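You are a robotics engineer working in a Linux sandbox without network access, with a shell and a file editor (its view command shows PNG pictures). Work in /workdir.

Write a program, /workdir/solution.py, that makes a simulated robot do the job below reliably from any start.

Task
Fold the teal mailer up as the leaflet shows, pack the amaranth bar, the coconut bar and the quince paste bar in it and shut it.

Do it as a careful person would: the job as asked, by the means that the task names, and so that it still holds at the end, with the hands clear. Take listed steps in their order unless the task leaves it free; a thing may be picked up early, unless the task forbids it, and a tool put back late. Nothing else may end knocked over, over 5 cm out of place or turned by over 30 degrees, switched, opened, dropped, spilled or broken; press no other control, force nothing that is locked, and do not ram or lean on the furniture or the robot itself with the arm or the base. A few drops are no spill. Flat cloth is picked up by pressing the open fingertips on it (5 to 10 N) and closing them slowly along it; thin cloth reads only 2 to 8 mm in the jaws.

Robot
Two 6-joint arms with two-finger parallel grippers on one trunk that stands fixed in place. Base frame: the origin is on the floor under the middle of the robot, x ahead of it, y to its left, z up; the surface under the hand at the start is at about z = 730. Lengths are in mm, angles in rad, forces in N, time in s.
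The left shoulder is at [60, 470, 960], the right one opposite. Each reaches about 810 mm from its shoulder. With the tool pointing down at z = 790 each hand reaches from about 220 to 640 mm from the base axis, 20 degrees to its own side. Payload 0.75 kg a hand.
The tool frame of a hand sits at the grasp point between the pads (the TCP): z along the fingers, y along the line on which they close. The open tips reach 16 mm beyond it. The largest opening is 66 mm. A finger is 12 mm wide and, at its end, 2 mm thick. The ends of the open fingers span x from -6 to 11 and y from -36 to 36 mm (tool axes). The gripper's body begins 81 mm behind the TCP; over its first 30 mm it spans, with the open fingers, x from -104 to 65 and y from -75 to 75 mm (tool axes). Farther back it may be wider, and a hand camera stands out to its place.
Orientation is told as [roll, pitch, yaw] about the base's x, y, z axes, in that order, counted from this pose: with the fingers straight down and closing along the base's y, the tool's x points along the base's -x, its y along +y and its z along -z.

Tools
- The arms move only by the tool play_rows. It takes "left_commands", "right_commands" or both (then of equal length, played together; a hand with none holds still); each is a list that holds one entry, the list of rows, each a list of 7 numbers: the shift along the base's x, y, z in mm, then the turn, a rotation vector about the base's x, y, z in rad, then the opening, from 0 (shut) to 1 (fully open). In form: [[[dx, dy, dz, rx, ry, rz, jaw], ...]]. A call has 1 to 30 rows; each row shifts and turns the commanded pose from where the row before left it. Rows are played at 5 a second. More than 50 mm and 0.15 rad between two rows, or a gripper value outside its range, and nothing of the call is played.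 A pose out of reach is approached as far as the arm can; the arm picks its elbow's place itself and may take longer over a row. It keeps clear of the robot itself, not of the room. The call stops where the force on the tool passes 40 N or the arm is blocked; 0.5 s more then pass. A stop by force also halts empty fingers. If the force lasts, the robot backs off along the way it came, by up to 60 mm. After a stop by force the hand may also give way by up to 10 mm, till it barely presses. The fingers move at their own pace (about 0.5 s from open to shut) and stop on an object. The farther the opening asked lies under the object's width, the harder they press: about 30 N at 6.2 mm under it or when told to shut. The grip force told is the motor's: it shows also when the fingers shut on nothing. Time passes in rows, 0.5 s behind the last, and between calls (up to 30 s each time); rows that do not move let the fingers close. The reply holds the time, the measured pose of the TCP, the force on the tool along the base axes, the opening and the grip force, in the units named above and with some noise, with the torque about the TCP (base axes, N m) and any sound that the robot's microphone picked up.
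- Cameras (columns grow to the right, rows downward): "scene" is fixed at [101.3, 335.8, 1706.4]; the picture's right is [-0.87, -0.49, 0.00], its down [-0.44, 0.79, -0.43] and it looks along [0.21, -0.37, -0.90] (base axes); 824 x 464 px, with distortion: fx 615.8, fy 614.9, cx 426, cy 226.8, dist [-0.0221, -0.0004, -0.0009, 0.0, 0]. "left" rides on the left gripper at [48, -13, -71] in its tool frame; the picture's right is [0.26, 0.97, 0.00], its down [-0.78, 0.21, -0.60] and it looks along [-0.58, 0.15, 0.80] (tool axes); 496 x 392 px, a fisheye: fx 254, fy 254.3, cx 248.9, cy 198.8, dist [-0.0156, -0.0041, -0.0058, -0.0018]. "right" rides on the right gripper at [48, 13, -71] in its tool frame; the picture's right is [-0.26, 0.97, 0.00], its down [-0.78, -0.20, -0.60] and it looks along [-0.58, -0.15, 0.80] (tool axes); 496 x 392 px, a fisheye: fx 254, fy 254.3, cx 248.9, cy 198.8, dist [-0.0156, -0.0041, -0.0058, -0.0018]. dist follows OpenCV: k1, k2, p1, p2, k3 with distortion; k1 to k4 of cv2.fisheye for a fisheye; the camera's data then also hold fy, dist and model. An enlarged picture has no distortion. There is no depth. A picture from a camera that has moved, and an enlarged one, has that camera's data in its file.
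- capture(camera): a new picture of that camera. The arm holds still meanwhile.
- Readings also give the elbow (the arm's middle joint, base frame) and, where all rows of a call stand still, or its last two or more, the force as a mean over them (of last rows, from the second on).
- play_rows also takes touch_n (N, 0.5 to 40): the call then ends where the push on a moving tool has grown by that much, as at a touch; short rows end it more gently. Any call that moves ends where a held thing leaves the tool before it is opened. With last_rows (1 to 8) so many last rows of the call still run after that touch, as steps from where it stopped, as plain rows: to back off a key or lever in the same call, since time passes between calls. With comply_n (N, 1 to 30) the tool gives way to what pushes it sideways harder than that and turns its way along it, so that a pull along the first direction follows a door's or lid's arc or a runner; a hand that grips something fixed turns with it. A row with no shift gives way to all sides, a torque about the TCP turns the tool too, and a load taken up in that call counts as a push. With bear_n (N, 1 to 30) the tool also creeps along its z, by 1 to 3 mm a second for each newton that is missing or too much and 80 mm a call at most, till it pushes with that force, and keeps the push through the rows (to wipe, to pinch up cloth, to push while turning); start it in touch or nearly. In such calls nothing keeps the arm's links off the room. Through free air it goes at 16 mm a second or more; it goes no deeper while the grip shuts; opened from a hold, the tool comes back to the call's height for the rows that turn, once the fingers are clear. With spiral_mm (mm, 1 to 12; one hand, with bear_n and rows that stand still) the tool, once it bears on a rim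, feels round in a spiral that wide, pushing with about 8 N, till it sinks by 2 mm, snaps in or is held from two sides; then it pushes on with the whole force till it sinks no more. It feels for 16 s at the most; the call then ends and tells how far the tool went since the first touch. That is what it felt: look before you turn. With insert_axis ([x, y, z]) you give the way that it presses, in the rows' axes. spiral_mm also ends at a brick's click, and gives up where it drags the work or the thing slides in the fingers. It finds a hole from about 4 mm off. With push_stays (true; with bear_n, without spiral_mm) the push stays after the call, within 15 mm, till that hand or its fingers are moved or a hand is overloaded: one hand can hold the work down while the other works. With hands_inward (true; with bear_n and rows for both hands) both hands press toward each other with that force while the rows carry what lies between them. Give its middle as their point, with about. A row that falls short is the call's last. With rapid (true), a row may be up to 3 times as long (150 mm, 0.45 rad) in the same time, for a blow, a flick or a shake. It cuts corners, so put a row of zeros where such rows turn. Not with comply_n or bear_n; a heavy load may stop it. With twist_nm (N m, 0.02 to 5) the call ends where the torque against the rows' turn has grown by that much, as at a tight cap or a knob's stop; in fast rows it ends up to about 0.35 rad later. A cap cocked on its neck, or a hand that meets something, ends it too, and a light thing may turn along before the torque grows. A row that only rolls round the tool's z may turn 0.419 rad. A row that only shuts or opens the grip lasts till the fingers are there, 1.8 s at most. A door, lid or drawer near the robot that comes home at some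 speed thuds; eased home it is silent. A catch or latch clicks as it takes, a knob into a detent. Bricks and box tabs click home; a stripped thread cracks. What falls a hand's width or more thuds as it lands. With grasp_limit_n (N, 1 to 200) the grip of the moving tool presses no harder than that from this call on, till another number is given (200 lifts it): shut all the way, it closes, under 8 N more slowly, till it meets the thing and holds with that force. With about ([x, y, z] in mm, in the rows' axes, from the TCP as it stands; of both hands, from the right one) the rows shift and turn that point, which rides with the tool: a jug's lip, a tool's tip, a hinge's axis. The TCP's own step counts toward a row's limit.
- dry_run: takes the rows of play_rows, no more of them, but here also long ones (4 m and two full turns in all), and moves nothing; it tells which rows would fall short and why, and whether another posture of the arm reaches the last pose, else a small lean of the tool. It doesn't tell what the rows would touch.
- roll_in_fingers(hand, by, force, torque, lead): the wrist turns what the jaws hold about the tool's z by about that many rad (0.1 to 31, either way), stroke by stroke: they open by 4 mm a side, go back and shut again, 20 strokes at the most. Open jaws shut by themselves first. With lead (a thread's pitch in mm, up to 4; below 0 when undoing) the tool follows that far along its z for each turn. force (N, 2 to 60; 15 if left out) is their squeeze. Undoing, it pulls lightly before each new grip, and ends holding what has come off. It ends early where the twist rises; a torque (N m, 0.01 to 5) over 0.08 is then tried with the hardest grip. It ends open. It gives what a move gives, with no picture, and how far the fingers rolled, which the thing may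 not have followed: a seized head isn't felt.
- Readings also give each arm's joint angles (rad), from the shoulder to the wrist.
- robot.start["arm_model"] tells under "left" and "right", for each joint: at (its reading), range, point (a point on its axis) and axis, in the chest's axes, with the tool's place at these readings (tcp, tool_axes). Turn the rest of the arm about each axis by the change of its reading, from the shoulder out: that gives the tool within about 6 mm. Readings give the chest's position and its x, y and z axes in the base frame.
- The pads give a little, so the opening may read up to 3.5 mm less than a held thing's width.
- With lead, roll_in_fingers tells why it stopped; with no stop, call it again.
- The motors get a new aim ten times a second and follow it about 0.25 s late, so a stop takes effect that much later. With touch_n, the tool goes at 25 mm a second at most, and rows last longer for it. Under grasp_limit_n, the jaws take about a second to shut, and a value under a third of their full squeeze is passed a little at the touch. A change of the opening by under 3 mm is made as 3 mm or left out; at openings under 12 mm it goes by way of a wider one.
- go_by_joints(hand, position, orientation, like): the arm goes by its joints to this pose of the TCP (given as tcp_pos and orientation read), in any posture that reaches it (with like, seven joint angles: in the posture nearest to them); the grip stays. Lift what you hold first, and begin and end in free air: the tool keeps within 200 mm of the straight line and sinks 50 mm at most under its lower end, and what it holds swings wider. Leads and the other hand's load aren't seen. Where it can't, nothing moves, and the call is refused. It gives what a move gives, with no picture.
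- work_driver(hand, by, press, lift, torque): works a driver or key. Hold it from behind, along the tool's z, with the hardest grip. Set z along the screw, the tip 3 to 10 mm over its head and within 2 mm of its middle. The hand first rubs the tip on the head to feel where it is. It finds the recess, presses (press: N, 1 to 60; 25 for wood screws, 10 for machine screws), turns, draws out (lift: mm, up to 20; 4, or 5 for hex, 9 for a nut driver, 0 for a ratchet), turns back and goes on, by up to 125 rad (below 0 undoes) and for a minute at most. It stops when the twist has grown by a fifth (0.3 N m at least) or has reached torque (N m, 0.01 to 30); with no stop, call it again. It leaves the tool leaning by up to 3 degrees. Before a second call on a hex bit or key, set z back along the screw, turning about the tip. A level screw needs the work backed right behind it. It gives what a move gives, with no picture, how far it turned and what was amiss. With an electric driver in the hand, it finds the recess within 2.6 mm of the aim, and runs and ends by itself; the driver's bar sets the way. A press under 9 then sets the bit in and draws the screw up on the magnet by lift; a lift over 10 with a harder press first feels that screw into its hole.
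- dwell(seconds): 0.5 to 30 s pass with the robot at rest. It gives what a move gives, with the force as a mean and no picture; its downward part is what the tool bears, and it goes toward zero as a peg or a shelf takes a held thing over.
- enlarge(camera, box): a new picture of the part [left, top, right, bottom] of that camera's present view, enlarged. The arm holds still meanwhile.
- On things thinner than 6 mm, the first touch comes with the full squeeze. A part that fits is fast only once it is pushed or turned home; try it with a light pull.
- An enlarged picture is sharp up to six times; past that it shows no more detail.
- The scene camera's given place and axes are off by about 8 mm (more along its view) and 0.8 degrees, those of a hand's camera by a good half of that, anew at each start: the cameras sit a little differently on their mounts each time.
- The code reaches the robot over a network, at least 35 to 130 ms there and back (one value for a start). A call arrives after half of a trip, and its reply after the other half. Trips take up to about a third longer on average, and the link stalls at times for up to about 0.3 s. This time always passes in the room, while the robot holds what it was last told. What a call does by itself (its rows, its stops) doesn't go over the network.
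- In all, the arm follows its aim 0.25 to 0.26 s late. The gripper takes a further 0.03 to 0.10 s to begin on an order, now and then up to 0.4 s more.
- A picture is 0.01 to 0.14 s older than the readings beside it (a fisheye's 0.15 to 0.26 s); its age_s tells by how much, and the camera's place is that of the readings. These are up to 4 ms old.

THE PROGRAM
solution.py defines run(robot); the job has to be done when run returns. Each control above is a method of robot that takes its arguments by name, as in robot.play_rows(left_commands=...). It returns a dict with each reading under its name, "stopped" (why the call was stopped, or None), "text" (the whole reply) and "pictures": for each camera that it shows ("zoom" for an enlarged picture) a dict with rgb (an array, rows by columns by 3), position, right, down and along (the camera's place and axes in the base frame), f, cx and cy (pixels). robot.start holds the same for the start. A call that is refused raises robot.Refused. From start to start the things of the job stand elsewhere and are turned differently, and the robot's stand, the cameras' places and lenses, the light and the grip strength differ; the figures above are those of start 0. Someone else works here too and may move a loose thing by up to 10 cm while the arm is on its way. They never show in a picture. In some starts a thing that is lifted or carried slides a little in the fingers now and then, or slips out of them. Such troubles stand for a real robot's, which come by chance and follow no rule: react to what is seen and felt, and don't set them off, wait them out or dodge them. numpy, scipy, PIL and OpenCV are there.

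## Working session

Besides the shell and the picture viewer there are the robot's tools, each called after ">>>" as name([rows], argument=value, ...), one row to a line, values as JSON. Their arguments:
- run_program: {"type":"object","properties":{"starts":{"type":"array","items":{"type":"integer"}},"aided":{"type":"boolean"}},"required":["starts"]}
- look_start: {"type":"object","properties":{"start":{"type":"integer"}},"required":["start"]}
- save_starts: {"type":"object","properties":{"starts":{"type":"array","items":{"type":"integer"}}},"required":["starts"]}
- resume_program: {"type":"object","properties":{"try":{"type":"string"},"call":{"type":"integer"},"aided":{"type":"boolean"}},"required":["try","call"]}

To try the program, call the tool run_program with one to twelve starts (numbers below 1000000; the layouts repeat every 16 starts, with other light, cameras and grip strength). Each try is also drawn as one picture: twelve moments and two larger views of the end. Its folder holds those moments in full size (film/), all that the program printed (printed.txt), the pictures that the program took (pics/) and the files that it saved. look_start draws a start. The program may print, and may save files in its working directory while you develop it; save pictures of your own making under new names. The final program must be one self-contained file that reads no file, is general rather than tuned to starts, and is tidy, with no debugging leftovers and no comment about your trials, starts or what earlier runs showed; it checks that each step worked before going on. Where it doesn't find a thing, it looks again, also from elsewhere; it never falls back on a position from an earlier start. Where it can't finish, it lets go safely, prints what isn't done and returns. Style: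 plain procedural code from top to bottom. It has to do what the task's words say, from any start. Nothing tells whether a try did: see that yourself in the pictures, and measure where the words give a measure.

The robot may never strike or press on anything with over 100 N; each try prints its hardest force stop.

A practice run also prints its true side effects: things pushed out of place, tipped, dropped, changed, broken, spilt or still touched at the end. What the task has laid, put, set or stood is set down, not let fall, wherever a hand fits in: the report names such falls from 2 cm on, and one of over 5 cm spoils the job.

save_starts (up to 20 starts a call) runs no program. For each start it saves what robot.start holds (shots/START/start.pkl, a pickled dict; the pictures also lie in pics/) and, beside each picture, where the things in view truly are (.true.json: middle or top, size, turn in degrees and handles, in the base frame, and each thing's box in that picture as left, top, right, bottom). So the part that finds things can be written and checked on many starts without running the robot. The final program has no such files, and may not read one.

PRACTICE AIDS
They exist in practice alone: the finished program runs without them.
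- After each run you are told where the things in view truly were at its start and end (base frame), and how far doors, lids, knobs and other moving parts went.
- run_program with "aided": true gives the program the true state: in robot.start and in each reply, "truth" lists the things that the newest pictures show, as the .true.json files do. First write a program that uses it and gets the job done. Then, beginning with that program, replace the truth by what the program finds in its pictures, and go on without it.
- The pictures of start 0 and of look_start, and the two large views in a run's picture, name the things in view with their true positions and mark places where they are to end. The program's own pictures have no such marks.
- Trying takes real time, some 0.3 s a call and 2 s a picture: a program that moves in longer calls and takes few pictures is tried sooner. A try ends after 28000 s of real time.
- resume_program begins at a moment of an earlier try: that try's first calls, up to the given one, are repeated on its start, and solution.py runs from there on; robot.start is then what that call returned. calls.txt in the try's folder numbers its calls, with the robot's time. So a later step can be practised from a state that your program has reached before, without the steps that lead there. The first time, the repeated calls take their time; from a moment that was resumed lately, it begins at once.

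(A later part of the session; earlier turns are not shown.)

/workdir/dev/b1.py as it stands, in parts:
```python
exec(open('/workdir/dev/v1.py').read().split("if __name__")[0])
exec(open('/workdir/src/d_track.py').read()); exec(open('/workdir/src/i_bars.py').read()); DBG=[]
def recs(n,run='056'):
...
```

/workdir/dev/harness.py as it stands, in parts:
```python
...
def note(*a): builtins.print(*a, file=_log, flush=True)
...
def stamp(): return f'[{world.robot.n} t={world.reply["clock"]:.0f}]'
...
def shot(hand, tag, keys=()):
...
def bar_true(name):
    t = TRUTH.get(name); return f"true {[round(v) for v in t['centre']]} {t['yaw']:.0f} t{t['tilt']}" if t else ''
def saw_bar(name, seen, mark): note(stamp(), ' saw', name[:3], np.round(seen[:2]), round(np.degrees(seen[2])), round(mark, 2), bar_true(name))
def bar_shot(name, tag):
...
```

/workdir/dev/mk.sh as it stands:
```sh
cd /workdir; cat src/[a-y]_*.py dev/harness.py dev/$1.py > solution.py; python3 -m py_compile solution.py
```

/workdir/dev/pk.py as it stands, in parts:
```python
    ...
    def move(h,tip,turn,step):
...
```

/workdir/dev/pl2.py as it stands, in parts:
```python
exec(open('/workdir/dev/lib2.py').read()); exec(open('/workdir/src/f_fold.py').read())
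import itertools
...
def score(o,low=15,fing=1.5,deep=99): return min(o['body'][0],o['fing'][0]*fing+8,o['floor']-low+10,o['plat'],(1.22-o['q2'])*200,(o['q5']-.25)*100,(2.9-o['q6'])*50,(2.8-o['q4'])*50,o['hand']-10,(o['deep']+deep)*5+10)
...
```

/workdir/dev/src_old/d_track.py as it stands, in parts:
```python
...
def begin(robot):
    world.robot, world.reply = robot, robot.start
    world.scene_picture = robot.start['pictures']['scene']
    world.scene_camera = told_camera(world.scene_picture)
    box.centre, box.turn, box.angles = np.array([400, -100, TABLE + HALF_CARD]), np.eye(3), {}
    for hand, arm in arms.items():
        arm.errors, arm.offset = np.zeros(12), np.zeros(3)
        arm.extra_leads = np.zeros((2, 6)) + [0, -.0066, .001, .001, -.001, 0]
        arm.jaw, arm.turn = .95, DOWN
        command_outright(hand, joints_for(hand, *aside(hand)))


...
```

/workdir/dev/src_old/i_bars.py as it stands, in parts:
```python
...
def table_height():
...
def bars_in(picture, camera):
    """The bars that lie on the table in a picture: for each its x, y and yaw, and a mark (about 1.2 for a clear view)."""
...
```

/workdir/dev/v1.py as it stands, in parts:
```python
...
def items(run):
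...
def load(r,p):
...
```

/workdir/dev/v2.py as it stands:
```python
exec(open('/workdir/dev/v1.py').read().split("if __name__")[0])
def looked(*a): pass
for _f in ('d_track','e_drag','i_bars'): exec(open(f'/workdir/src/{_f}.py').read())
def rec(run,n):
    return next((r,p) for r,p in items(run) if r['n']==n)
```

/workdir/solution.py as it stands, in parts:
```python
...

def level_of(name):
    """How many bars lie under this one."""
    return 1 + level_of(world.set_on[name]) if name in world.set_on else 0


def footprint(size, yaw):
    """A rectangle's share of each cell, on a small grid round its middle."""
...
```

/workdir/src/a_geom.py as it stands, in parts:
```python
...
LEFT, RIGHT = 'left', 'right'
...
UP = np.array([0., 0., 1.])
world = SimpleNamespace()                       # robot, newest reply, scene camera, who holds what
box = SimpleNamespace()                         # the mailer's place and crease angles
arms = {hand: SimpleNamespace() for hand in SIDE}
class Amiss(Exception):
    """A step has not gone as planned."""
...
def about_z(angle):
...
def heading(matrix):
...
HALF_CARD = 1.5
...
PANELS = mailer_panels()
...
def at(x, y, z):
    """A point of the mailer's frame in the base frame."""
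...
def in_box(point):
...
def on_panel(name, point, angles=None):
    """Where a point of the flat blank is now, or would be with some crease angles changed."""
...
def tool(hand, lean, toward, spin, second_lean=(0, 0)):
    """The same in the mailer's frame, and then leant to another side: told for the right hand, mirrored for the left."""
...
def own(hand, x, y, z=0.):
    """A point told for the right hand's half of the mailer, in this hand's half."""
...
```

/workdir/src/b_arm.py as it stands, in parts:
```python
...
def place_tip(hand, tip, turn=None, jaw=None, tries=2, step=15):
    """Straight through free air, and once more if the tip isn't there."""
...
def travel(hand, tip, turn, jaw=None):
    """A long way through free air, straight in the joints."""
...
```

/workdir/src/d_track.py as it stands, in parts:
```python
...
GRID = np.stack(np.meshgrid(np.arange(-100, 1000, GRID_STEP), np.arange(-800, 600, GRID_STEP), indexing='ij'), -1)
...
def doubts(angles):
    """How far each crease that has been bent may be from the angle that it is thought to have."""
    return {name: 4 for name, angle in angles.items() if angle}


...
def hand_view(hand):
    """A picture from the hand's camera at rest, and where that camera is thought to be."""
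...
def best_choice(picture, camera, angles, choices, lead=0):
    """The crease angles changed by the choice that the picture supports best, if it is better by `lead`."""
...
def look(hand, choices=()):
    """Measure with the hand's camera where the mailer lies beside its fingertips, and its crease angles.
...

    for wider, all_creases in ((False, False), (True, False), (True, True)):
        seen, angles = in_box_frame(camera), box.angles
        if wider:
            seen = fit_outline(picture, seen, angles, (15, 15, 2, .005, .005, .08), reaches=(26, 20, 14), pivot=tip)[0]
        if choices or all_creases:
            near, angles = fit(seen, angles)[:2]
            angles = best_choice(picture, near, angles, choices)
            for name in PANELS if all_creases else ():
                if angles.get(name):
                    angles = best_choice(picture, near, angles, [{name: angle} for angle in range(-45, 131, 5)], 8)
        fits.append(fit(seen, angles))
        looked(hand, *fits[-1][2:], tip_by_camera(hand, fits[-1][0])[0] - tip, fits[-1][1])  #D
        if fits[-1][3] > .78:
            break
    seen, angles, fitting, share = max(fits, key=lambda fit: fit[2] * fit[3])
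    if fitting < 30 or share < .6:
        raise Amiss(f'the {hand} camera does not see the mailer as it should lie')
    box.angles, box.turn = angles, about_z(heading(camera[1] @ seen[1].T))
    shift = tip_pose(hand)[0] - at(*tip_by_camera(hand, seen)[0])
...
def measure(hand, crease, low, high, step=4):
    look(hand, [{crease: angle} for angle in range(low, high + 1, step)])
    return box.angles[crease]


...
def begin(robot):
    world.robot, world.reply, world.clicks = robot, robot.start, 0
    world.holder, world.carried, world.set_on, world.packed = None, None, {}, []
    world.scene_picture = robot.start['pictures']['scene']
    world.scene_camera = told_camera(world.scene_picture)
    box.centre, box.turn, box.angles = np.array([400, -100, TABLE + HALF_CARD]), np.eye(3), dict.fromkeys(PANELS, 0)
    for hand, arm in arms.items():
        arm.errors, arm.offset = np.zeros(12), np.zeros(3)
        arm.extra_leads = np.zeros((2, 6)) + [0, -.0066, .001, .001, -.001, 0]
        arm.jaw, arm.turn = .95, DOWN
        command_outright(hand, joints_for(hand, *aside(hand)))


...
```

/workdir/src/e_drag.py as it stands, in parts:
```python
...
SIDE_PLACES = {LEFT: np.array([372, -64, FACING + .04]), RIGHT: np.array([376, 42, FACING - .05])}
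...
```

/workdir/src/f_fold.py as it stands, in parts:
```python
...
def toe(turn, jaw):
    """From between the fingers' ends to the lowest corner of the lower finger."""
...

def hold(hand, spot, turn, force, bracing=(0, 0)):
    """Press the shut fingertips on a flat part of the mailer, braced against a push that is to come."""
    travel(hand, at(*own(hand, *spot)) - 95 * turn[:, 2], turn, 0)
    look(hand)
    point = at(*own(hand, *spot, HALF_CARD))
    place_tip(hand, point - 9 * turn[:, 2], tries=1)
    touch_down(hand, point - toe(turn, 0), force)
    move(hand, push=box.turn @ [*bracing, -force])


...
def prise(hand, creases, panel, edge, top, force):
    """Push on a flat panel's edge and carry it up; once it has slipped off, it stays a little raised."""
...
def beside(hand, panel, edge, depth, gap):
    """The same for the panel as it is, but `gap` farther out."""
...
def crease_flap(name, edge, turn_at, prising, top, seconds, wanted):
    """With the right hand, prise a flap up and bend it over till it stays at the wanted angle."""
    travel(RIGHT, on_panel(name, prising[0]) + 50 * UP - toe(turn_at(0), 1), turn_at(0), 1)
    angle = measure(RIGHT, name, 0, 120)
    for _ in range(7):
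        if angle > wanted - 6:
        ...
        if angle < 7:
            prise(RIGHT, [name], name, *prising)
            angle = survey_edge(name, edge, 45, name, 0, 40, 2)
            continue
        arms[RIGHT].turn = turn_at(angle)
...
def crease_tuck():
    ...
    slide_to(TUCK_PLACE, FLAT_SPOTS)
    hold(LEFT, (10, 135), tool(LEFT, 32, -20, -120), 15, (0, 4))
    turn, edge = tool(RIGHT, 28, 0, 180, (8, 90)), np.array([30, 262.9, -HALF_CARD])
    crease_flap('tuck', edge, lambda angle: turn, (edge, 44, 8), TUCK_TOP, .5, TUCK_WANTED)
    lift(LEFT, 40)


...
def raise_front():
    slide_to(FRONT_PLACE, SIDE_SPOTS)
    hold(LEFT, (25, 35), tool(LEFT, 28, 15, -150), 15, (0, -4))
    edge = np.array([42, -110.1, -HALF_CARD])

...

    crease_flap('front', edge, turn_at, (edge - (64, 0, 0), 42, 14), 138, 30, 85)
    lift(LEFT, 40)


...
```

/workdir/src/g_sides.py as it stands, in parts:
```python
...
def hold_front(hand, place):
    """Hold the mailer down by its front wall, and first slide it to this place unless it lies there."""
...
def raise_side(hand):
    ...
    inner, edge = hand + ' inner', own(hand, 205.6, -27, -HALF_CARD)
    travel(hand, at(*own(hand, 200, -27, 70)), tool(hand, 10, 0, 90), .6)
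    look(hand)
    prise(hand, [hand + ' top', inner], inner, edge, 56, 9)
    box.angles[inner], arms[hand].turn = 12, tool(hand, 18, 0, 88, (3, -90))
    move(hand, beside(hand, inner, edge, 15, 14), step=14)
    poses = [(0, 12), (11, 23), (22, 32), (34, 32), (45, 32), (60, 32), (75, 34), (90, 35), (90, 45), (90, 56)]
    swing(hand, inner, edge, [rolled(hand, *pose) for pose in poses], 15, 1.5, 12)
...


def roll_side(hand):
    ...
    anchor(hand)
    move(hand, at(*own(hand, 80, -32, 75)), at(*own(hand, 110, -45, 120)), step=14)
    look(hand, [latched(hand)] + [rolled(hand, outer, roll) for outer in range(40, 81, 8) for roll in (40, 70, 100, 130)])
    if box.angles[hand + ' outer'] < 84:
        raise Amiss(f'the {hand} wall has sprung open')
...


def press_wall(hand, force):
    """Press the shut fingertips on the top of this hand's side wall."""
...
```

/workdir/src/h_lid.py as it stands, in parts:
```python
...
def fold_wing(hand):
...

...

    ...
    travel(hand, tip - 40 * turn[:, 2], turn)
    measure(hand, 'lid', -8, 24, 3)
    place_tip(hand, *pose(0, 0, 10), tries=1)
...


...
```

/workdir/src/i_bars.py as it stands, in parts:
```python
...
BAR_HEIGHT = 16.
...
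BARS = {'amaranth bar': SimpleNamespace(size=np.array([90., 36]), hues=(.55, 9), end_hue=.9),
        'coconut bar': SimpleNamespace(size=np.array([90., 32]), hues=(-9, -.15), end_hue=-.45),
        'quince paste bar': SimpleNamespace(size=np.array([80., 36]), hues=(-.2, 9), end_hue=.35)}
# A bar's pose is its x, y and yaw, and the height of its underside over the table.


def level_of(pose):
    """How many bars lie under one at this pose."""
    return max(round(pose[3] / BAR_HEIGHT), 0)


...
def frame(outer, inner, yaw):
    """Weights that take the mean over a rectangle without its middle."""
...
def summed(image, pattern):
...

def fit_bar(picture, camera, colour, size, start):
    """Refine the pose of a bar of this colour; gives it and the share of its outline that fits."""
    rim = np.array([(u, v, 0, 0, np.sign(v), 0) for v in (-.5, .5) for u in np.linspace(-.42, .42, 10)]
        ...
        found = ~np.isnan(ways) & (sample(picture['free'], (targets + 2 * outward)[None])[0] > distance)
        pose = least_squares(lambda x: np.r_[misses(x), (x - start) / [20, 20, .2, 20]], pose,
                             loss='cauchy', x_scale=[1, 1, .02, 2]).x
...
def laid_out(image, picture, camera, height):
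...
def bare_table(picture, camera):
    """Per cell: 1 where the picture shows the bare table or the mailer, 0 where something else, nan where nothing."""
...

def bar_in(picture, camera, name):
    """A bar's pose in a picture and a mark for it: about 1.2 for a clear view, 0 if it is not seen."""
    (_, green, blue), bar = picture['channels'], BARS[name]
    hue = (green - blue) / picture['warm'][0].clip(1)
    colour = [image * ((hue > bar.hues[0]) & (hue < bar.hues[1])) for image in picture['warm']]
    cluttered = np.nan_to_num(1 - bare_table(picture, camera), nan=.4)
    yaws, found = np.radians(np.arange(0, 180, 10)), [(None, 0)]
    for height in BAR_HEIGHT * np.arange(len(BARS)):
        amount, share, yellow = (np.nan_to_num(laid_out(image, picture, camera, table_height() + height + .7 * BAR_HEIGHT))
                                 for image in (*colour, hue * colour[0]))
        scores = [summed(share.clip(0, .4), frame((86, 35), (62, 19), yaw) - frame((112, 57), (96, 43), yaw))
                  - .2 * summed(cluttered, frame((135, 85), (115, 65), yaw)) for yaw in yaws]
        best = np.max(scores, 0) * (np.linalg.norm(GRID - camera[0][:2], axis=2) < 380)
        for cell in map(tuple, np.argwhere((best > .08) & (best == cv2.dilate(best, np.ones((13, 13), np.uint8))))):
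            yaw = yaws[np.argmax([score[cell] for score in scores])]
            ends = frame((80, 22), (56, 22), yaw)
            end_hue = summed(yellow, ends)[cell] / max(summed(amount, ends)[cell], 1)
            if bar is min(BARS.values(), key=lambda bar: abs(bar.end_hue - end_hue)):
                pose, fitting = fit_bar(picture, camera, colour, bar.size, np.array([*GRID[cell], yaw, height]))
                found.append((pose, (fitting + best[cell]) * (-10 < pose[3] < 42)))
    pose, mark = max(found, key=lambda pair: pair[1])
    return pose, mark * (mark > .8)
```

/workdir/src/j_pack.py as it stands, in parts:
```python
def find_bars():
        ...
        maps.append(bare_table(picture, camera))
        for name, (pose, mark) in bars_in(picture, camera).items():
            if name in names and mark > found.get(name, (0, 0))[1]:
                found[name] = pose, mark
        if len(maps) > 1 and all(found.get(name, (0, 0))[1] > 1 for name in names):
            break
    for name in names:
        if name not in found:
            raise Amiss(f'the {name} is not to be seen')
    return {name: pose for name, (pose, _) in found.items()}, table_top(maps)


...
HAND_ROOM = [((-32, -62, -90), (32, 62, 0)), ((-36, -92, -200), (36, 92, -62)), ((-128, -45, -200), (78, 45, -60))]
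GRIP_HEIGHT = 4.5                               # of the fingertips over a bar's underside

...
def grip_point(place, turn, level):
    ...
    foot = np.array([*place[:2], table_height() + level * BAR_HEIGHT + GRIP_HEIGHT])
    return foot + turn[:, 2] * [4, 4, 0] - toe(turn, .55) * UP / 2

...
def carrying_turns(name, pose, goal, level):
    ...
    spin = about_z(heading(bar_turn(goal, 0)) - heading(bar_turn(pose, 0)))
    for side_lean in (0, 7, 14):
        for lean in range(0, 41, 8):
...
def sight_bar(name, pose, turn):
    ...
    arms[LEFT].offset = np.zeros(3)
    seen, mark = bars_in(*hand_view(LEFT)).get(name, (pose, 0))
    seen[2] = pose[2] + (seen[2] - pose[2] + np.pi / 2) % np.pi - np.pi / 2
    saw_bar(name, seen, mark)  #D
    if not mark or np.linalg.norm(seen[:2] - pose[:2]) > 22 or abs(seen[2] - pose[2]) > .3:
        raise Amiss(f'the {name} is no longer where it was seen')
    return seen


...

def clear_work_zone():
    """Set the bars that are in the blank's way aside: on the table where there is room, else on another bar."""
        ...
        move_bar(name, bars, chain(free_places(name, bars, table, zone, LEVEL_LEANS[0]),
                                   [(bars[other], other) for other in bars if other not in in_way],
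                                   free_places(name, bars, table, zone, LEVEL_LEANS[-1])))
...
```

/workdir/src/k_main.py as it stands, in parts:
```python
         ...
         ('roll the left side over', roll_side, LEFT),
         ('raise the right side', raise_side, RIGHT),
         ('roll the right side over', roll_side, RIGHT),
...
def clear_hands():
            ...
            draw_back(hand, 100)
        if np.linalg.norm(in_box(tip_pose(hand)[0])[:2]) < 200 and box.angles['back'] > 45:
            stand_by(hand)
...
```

View /tmp/a.png

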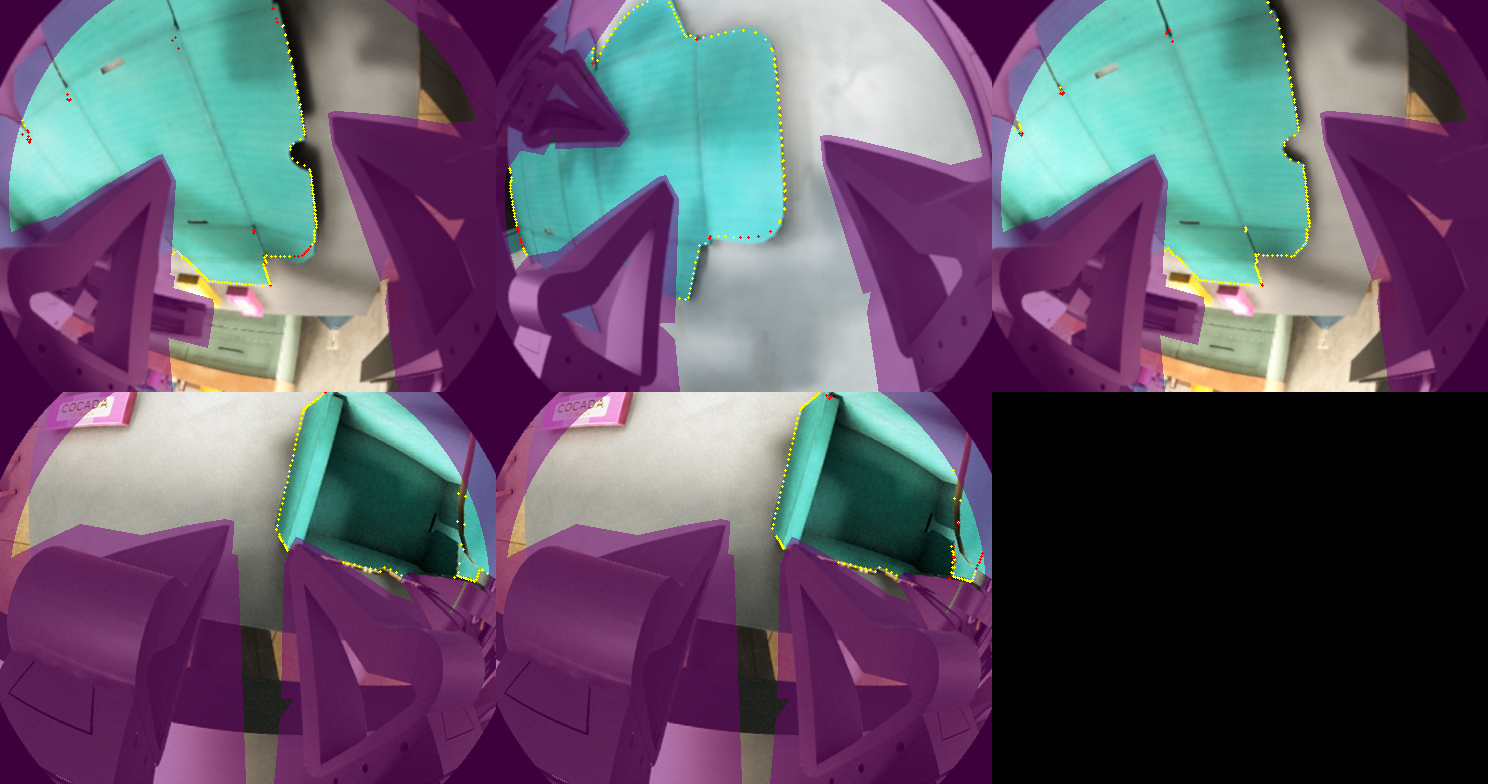

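```bash
cd /workdir; python3 - <<'E'
import re
def edit(p,*pairs):
    s=open(p).read()
    for a,b in pairs:
        assert s.count(a)==1,(p,a,s.count(a)); s=s.replace(a,b)
    open(p,'w').write(s)
edit('src/d_track.py',
 ("np.eye(3), dict.fromkeys(PANELS, 0)","np.eye(3), {}"),
 ("return {name: 4 for name, angle in angles.items() if angle}","return dict.fromkeys(angles, 4)"),
 ("""            for name in PANELS if all_creases else ():
                if angles.get(name):
                    angles = best_choice(picture, near, angles, [{name: angle} for angle in range(-45, 131, 5)], 8)
""","""            for name in box.angles if all_creases else ():
                angles = best_choice(picture, near, angles, [{name: angle} for angle in range(-45, 131, 5)], 8)
"""),
 ("    look(hand, [{crease: angle}","    box.angles.setdefault(crease, 0)\n    look(hand, [{crease: angle}"))
edit('src/k_main.py',("box.angles['back'] > 45","box.angles.get('back', 0) > 45"),
 ("""         ('raise the right side',""","""         ('lean the lid clear of the right side', lean_lid),
         ('raise the right side',"""))
edit('src/f_fold.py',
 ("hold(LEFT, (10, 135), tool(LEFT, 32, -20, -120), 15, (0, 4))","hold(LEFT, (-14, 133), tool(LEFT, 34, -20, -120), 16)"),
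 ("np.array([30, 262.9, -HALF_CARD])","np.array([42, 262.9, -HALF_CARD])"),
 ("(edge, 44, 8)","(edge - (19, 0, 0), 44, 9)"),
 ("tool(LEFT, 28, 15, -150), 15, (0, -4))","tool(LEFT, 28, 15, -150), 16)"),
 ('''def hold(hand, spot, turn, force, bracing=(0, 0)):
    """Press the shut fingertips on a flat part of the mailer, braced against a push that is to come."""''','''def hold(hand, spot, turn, force):
    """Press the shut fingertips on a flat part of the mailer."""'''),
 ("    move(hand, push=box.turn @ [*bracing, -force])\n",""),
 ("(edge - (64, 0, 0), 42, 14)","(edge - (64, 0, 0), 42, 15)"),
 ("""            prise(RIGHT, [name], name, *prising)
""","""            prise(RIGHT, [name], name, *prising)
            box.angles[name] = 10
"""))
edit('src/g_sides.py',
 ("""    travel(hand, at(*own(hand, 200, -27, 70)), tool(hand, 10, 0, 90), .6)
    look(hand)
    prise(hand, [hand + ' top', inner], inner, edge, 56, 9)
    box.angles[inner], arms[hand].turn = 12, tool(hand, 18, 0, 88, (3, -90))
    move(hand, beside(hand, inner, edge, 15, 14), step=14)
""","""    for force in (10, 13, 15, 15, None):
        travel(hand, at(*own(hand, 205, -27, 70)), tool(hand, 10, 0, 90), .6)
        measure(hand, inner, 0, 40)
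        if in_box(on_panel(inner, edge))[2] > 7:
            break
        if not force:
            raise Amiss(f'the {hand} side does not lift off the table')
        prise(hand, [hand + ' top', inner], inner, edge, 56, force)
        box.angles[inner] = 12
    arms[hand].turn = tool(hand, 18, 0, 88, (3, -90))
    move(hand, beside(hand, inner, edge, 15, 14) + 25 * UP, beside(hand, inner, edge, 15, 14), step=14)
"""),
 ("""    move(hand, at(*own(hand, 80, -32, 75)), at(*own(hand, 110, -45, 120)), step=14)
""","""    move(hand, at(*own(hand, 80, -32, 75)), at(*own(hand, 110, -45, 120)), step=14)
    travel(hand, at(*own(hand, *WALL_VIEW[0])), tool(hand, *WALL_VIEW[1]), 1)
"""),
 ("def press_wall(","""def lean_lid():
    \"\"\"Push the lid back a little by the tuck flap's edge: its wing overhangs the way of the side wall.\"\"\"
    hold_front(RIGHT, SIDE_PLACES[LEFT])
    turn = tool(LEFT, 25, 0, 30)

    def against(lid, gap=0):
        return on_panel('tuck', (-38, 265 + gap, 0), {'lid': lid}) + 14 * turn[:, 2]

    travel(LEFT, at(-150, -35, 160), turn, 0)
    first = measure(LEFT, 'lid', -20, 20, 2)
    if first > -1:
        place_tip(LEFT, against(first, 14), tries=1)
        move(LEFT, *map(against, np.linspace(first, -25, 4)), step=9)
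        shot(LEFT, 'bent')  #D
        move(LEFT, against(0, 10), at(-150, -35, 160), step=14)
        box.angles['lid'] = -4
        if measure(LEFT, 'lid', -20, 20, 2) > 3:
            raise Amiss('the lid does not stay back')


def press_wall("""))
edit('src/h_lid.py',("measure(hand, 'lid', -8, 24, 3)","measure(hand, 'lid', -18, 18, 3)"))

s=open('src/i_bars.py').read()
s=s.replace('''# A bar's pose is its x, y and yaw, and the height of its underside over the table.


def level_of(pose):
    """How many bars lie under one at this pose."""
    return max(round(pose[3] / BAR_HEIGHT), 0)
''','''

def level_of(name):
    """How many bars lie under this one."""
    return 1 + level_of(world.set_on[name]) if name in world.set_on else 0
''')
s=s.replace('''    """Refine the pose of a bar of this colour; gives it and the share of its outline that fits."""''','''    """Refine a bar's x, y, yaw and height over the table; gives them and the share of its outline that fits."""''')
s=s.replace("def fit_bar(picture, camera, colour, size, start):","def fit_bar(picture, camera, colour, size, start):").replace("(x - start) / [20, 20, .2, 20]]","(x - start) / [20, 20, .2, 3]]")
s=s[:s.index('def bar_in')]+'''def bar_in(picture, camera, name):
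    """A bar's x, y, yaw and height in a picture, and a mark for them: about 1.3 for a clear view, 0 if it is not seen."""
    (_, green, blue), bar = picture['channels'], BARS[name]
    hue = (green - blue) / picture['warm'][0].clip(1)
    colour = [image * ((hue > bar.hues[0]) & (hue < bar.hues[1])) for image in picture['warm']]
    cluttered = np.nan_to_num(1 - bare_table(picture, camera), nan=.4)
    yaws, found = np.radians(np.arange(0, 180, 10)), [(None, 0)]
    for level in {level_of(name), 0}:
        amount, share, yellow = (np.nan_to_num(laid_out(image, picture, camera, table_height() + (level + .7) * BAR_HEIGHT))
                                 for image in (*colour, hue * colour[0]))
        scores = [summed(share.clip(0, .4), frame((86, 35), (62, 19), yaw) - frame((112, 57), (96, 43), yaw))
                  - .2 * summed(cluttered, frame((135, 85), (115, 65), yaw)) for yaw in yaws]
        best = np.max(scores, 0) * (np.linalg.norm(GRID - camera[0][:2], axis=2) < 380)
        for cell in map(tuple, np.argwhere((best > .08) & (best == cv2.dilate(best, np.ones((13, 13), np.uint8))))):
            yaw = yaws[np.argmax([score[cell] for score in scores])]
            ends, label = frame((80, 22), (56, 22), yaw), frame((36, 12), (0, 0), yaw)
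            end_hue = summed(yellow, ends)[cell] / max(summed(amount, ends)[cell], 1)
            if (bar is min(BARS.values(), key=lambda bar: abs(bar.end_hue - end_hue))
                    and summed(share, label)[cell] < .8 * summed(share, ends)[cell]):
                pose, fitting = fit_bar(picture, camera, colour, bar.size, np.array([*GRID[cell], yaw, level * BAR_HEIGHT]))
                found.append((pose, fitting + best[cell] - .1 * (level != level_of(name))))
    pose, mark = max(found, key=lambda pair: pair[1])
    return pose, mark * (mark > .8)
'''
open('src/i_bars.py','w').write(s)

edit('src/j_pack.py',
 ("""        for name, (pose, mark) in bars_in(picture, camera).items():
            if name in names and mark > found.get(name, (0, 0))[1]:
                found[name] = pose, mark
""","""        for name in names:
            pose, mark = bar_in(picture, camera, name)
            if mark > found.get(name, (0, 0))[1]:
                found[name] = pose[:3], mark
"""),
 ("GRIP_HEIGHT = 4.5                               # of the fingertips over a bar's underside","GRIP_HEIGHT = 2.5                               # of the fingertips' lowest corner over a bar's underside"),
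 ("- toe(turn, .55) * UP / 2","- toe(turn, .55) * UP"),
 ("for side_lean in (0, 7, 14):","for side_lean in (0, 5, 10):"),
 ("""    seen, mark = bars_in(*hand_view(LEFT)).get(name, (pose, 0))
    seen[2] = pose[2] + (seen[2] - pose[2] + np.pi / 2) % np.pi - np.pi / 2
    saw_bar(name, seen, mark)  #D
    if not mark or np.linalg.norm(seen[:2] - pose[:2]) > 22 or abs(seen[2] - pose[2]) > .3:
        raise Amiss(f'the {name} is no longer where it was seen')
    return seen
""","""    seen, mark = bar_in(*hand_view(LEFT), name)
    saw_bar(name, seen, mark)  #D
    if not mark or np.linalg.norm(seen[:2] - pose[:2]) > 25 or abs(np.sin(seen[2] - pose[2])) > .3:
        raise Amiss(f'the {name} is no longer where it was seen')
    if level_of(name) and seen[3] < BAR_HEIGHT / 2:
        del world.set_on[name]
    arms[LEFT].offset = np.clip(level_of(name) * BAR_HEIGHT - seen[3], -5, 5) * UP
    return np.array([*seen[:2], pose[2] + np.arctan(np.tan(seen[2] - pose[2]))])
"""),
 ("[(bars[other], other) for other in bars if other not in in_way],","[(bars[other], other) for other in bars if other not in in_way and stands_out(name, other)],"),
 ("def clear_work_zone():",'''def stands_out(name, under):
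    """Whether a bar's ends can be told by their colour from a bar under it."""
    return not BARS[name].hues[0] < BARS[under].end_hue < BARS[name].hues[1]


def clear_work_zone():'''))
edit('dev/harness.py',("def saw_bar(name, seen, mark): note(stamp(), ' saw', name[:3], np.round(seen[:2]), round(np.degrees(seen[2])), round(mark, 2), bar_true(name))",
 "def saw_bar(name, seen, mark): note(stamp(), ' saw', name[:3], *([np.round(seen[[0, 1, 3]]), round(np.degrees(seen[2]))] if mark else []), round(mark, 2), bar_true(name))"))
E
cat > /tmp/t.py <<'E'
exec(open('/workdir/dev/v2.py').read())
for run in sys.argv[1:]:
    line=run; t0=time.time(); k=0
    for r,p in items(run):
        if r['cam']!='left' or r['n']<=18 or r['jaws']['left']<.99 or not any(n in r['fresh'] for n in BARS) or r['tips']['left'][0][2]<800 or r['n']>540: continue
        pic,_,_=load(r,p); box.centre=r['box']['centre']; m=r['truth']['teal mailer']; dA=heading(r['box']['turn'])-np.radians(m['yaw']); line+=f" |{'F' if r['tips']['left'][0][2]>930 else 'N'} "
        L={n:round((r['truth'][n]['centre'][2]-738)/16) for n in BARS if n in r['truth']}; level_of=lambda n:L.get(n,0)
        for name in BARS:
            pose,mark=bar_in(pic,r['pose'],name); k+=1
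            if not mark: continue
            t=r['truth'][name]; c=about_z(dA)[:2,:2]@(np.array(t['centre'][:2])-m['centre'][:2])+r['box']['centre'][:2]
            e=np.linalg.norm(pose[:2]-c); line+=f"{name[0] if e<25 else '!'+name[0].upper()}{L[name] or ''}:{mark*10:.0f},{e:.0f},{pose[3]-t['centre'][2]+738:+.0f} "
    print(line,'%.1fs'%((time.time()-t0)/max(k,1)))
E
python3 /tmp/t.py 059_start17 059_start26 056_start0 056_start2 056_start3 056_start5 056_start7 056_start8 056_start9 056_start11 056_start13 056_start14; python3 dev/pk.py 2>&1 | tail -16 | cut -c1-150
```

```text
059_start17 |F a:13,2,+0 c:14,3,-3 q:14,2,+0  |F a:13,4,-0 c:12,6,-4 q:13,5,-3  |N q:14,1,-1  |N a:13,1,+0 q:12,5,-4  |F a1:13,2,+2 c:13,3,-4  |F a1:12,2,+2 c:13,5,-6  |N a1:13,1,-0  |N c:13,4,-4  |F c2:12,6,-3  |F c2:10,12,-11  |F c2:13,4,-2  |F c2:12,5,-1  |F c2:13,3,-6  |F  |F c2:13,7,-5  |F c2:9,12,-12  |F c2:13,5,-3  |F c2:12,8,-3  |F c2:13,6,-6  |F  0.3s
059_start26 |F a:13,5,+0 c:13,4,-1 q:13,7,+2  |F a:13,6,-0 c:13,6,-1  |N q:13,1,-2  |N a:13,1,-2 q:12,4,-3  |F a:13,5,-1 c:13,5,-1 q:12,7,+1  |F a:13,6,+0 c:13,6,-1  |N a:13,3,-1 q:11,2,-2  |F a:13,4,+1 c:13,4,-2 q:12,5,-2  |F a:13,6,-2 c:13,6,-2  |N a:13,3,-1 q:13,1,-3  |N a:10,0,-4 c:13,2,-2  |F c1:12,3,+0 q:11,5,+0  |F c1:13,8,-8  0.3s
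056_start0 |F q:13,3,+1  |F a:10,5,+17 c:13,6,+1 q:13,6,-1  |F a:11,3,+2 q:13,3,+0  |N a:9,3,+3 c:13,4,+1 q:12,4,+0  |N a:12,2,-0  |N a:9,2,+1 q:13,2,-0  0.3s
056_start2 |F a:13,3,+3 c:13,1,-1 q:13,3,+0  |F a:13,2,-2 c:13,1,-4 q:10,1,-2  |F a:12,3,+4 q:12,5,+4  |N a:11,2,+1 c:13,1,-1  |N a:13,3,-1 q:12,2,-2  0.3s
056_start3 |F a:9,1,+8 c:13,2,-1 q:14,3,-4  |F a:13,3,+0 c:13,2,-1 q:13,2,-1  |F a:11,1,+9 q:13,5,-3  |N c:12,1,+1  |N a:13,1,-1 c:10,1,-3 q:11,2,-2  |N q:13,2,-1  0.3s
056_start5 |F a:12,8,+3 c:13,3,-0 q:12,5,+1  |F a:12,6,-0 c:13,4,+0 q:14,4,-3  |F a:11,6,+1 q:14,3,-6  |N c:12,4,-0  |N a:13,7,-1  |N a:8,5,-0 q:13,4,-1  0.3s
056_start7 |F a:13,2,+7 c:13,2,-2 q:13,4,-1  |F a:14,4,+2 c:9,4,-2 q:13,5,-1  |F a:11,2,+4 q:13,5,-2  |N c:13,3,-0  |N a:13,2,+0 q:13,4,-0  |N q:13,2,-1  0.3s
056_start8 |F a:12,2,+2 c:13,2,-0 q:13,3,-1  |F a:13,2,-0 c:14,3,-5 q:12,7,-5  |F !A:9,264,-131 q:12,2,+1  |N a:10,2,+2 c:13,1,+0  |N a:12,2,+3  0.3s
056_start9 |F a:13,8,+1 c:13,8,+1 q:13,10,+0  |F a:12,10,-1 c:12,11,+2  |F a:12,6,+2 c:13,6,+0 q:12,8,-1  |N a:12,1,+4 c:11,2,+3  0.3s
056_start11 |F a:13,3,+2 c:13,0,-1 q:13,4,-0  |F a:13,3,+0 c:14,3,-3  |F a:13,2,+1 q:13,3,+1  |N c:11,1,+1 q:12,9,-2  |N a:13,1,-1 q:11,2,+1  |N a:10,1,+0 q:13,2,+0  0.3s
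056_start13 |F a:13,4,+3 c:13,2,+0 q:12,3,+1  |F a:12,4,+1 q:13,5,-2  |F a:13,3,+1 q:11,3,-0  |N c:13,2,-2 q:13,1,-4  |N a:13,2,-1 q:13,2,-2  |N a:9,2,-1 q:13,3,+0  0.3s
056_start14 |F a:12,0,+0 c:13,0,+1 q:13,4,+2  |F c:8,1,+1 q:9,4,-1  |F a:9,2,+0 q:13,3,-4  |N a:10,1,-1 c:13,2,-0  |N a:14,2,+0 c:11,2,-1  |N q:13,3,-1  0.3s
0  q(8)>609,244,180 c(0)>320,248,180 [] | a(14) c(14) q(14) 0.3s
1  a(8)>559,105,143 c(8)>560,104,143 ['a/q', 'c/a'] | c(14) a(14) q(14) 0.3s
2  a(0)>536,176,90 c(0)>472,176,90 [] | a(14) c(14) q(32)>318,124,177 q(14) 0.6s
3  c(0)>320,212,180 [] | a(14) c(14) q(14) 0.2s
4  a(0)>464,200,180 c(0)>492,136,180 [] | a(14) c(14) q(14) 0.9s
5  c(0)>320,212,180 [] | c(14) q(14) a(22) 0.2s
6  c(0)>320,248,180 [] | a(14) c(14) q(14) 0.5s
7  a(0)>416,208,-180 c(0)>524,212,180 [] | a(14) c(14) q(16) 0.3s
8  q(26)>521,178,86 a(16)>592,175,90 c(0)>428,184,-180 [] | a(14) c(14) q(14) 0.6s
9  a(24)>540,126,88 c(0)>540,126,88 ['c/a'] | c(20) a(20) q(41)>331,125,172 q(14) 0.5s
10  a(8)>521,148,180 c(0)>521,148,180 ['c/a'] | c(14) a(14) q(41)>319,125,172 q(14) 0.6s
11  c(0)>468,200,180 [] | a(14) c(14) q(28) 0.2s
12  q(8)>605,200,180 a(0)>500,200,-180 [] | a(14) c(14) q(14) 0.9s
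13  a(0)>552,192,-180 q(0)>448,192,180 c(0)>504,128,180 [] | a(14) c(14) q(14) 0.6s
14  a(16)>598,139,160 c(16)>599,138,160 ['a/q', 'c/a'] | c(14) a(14) q(14) 0.4s
15  [] | a(14) c(14) q(14) 0.0s
```

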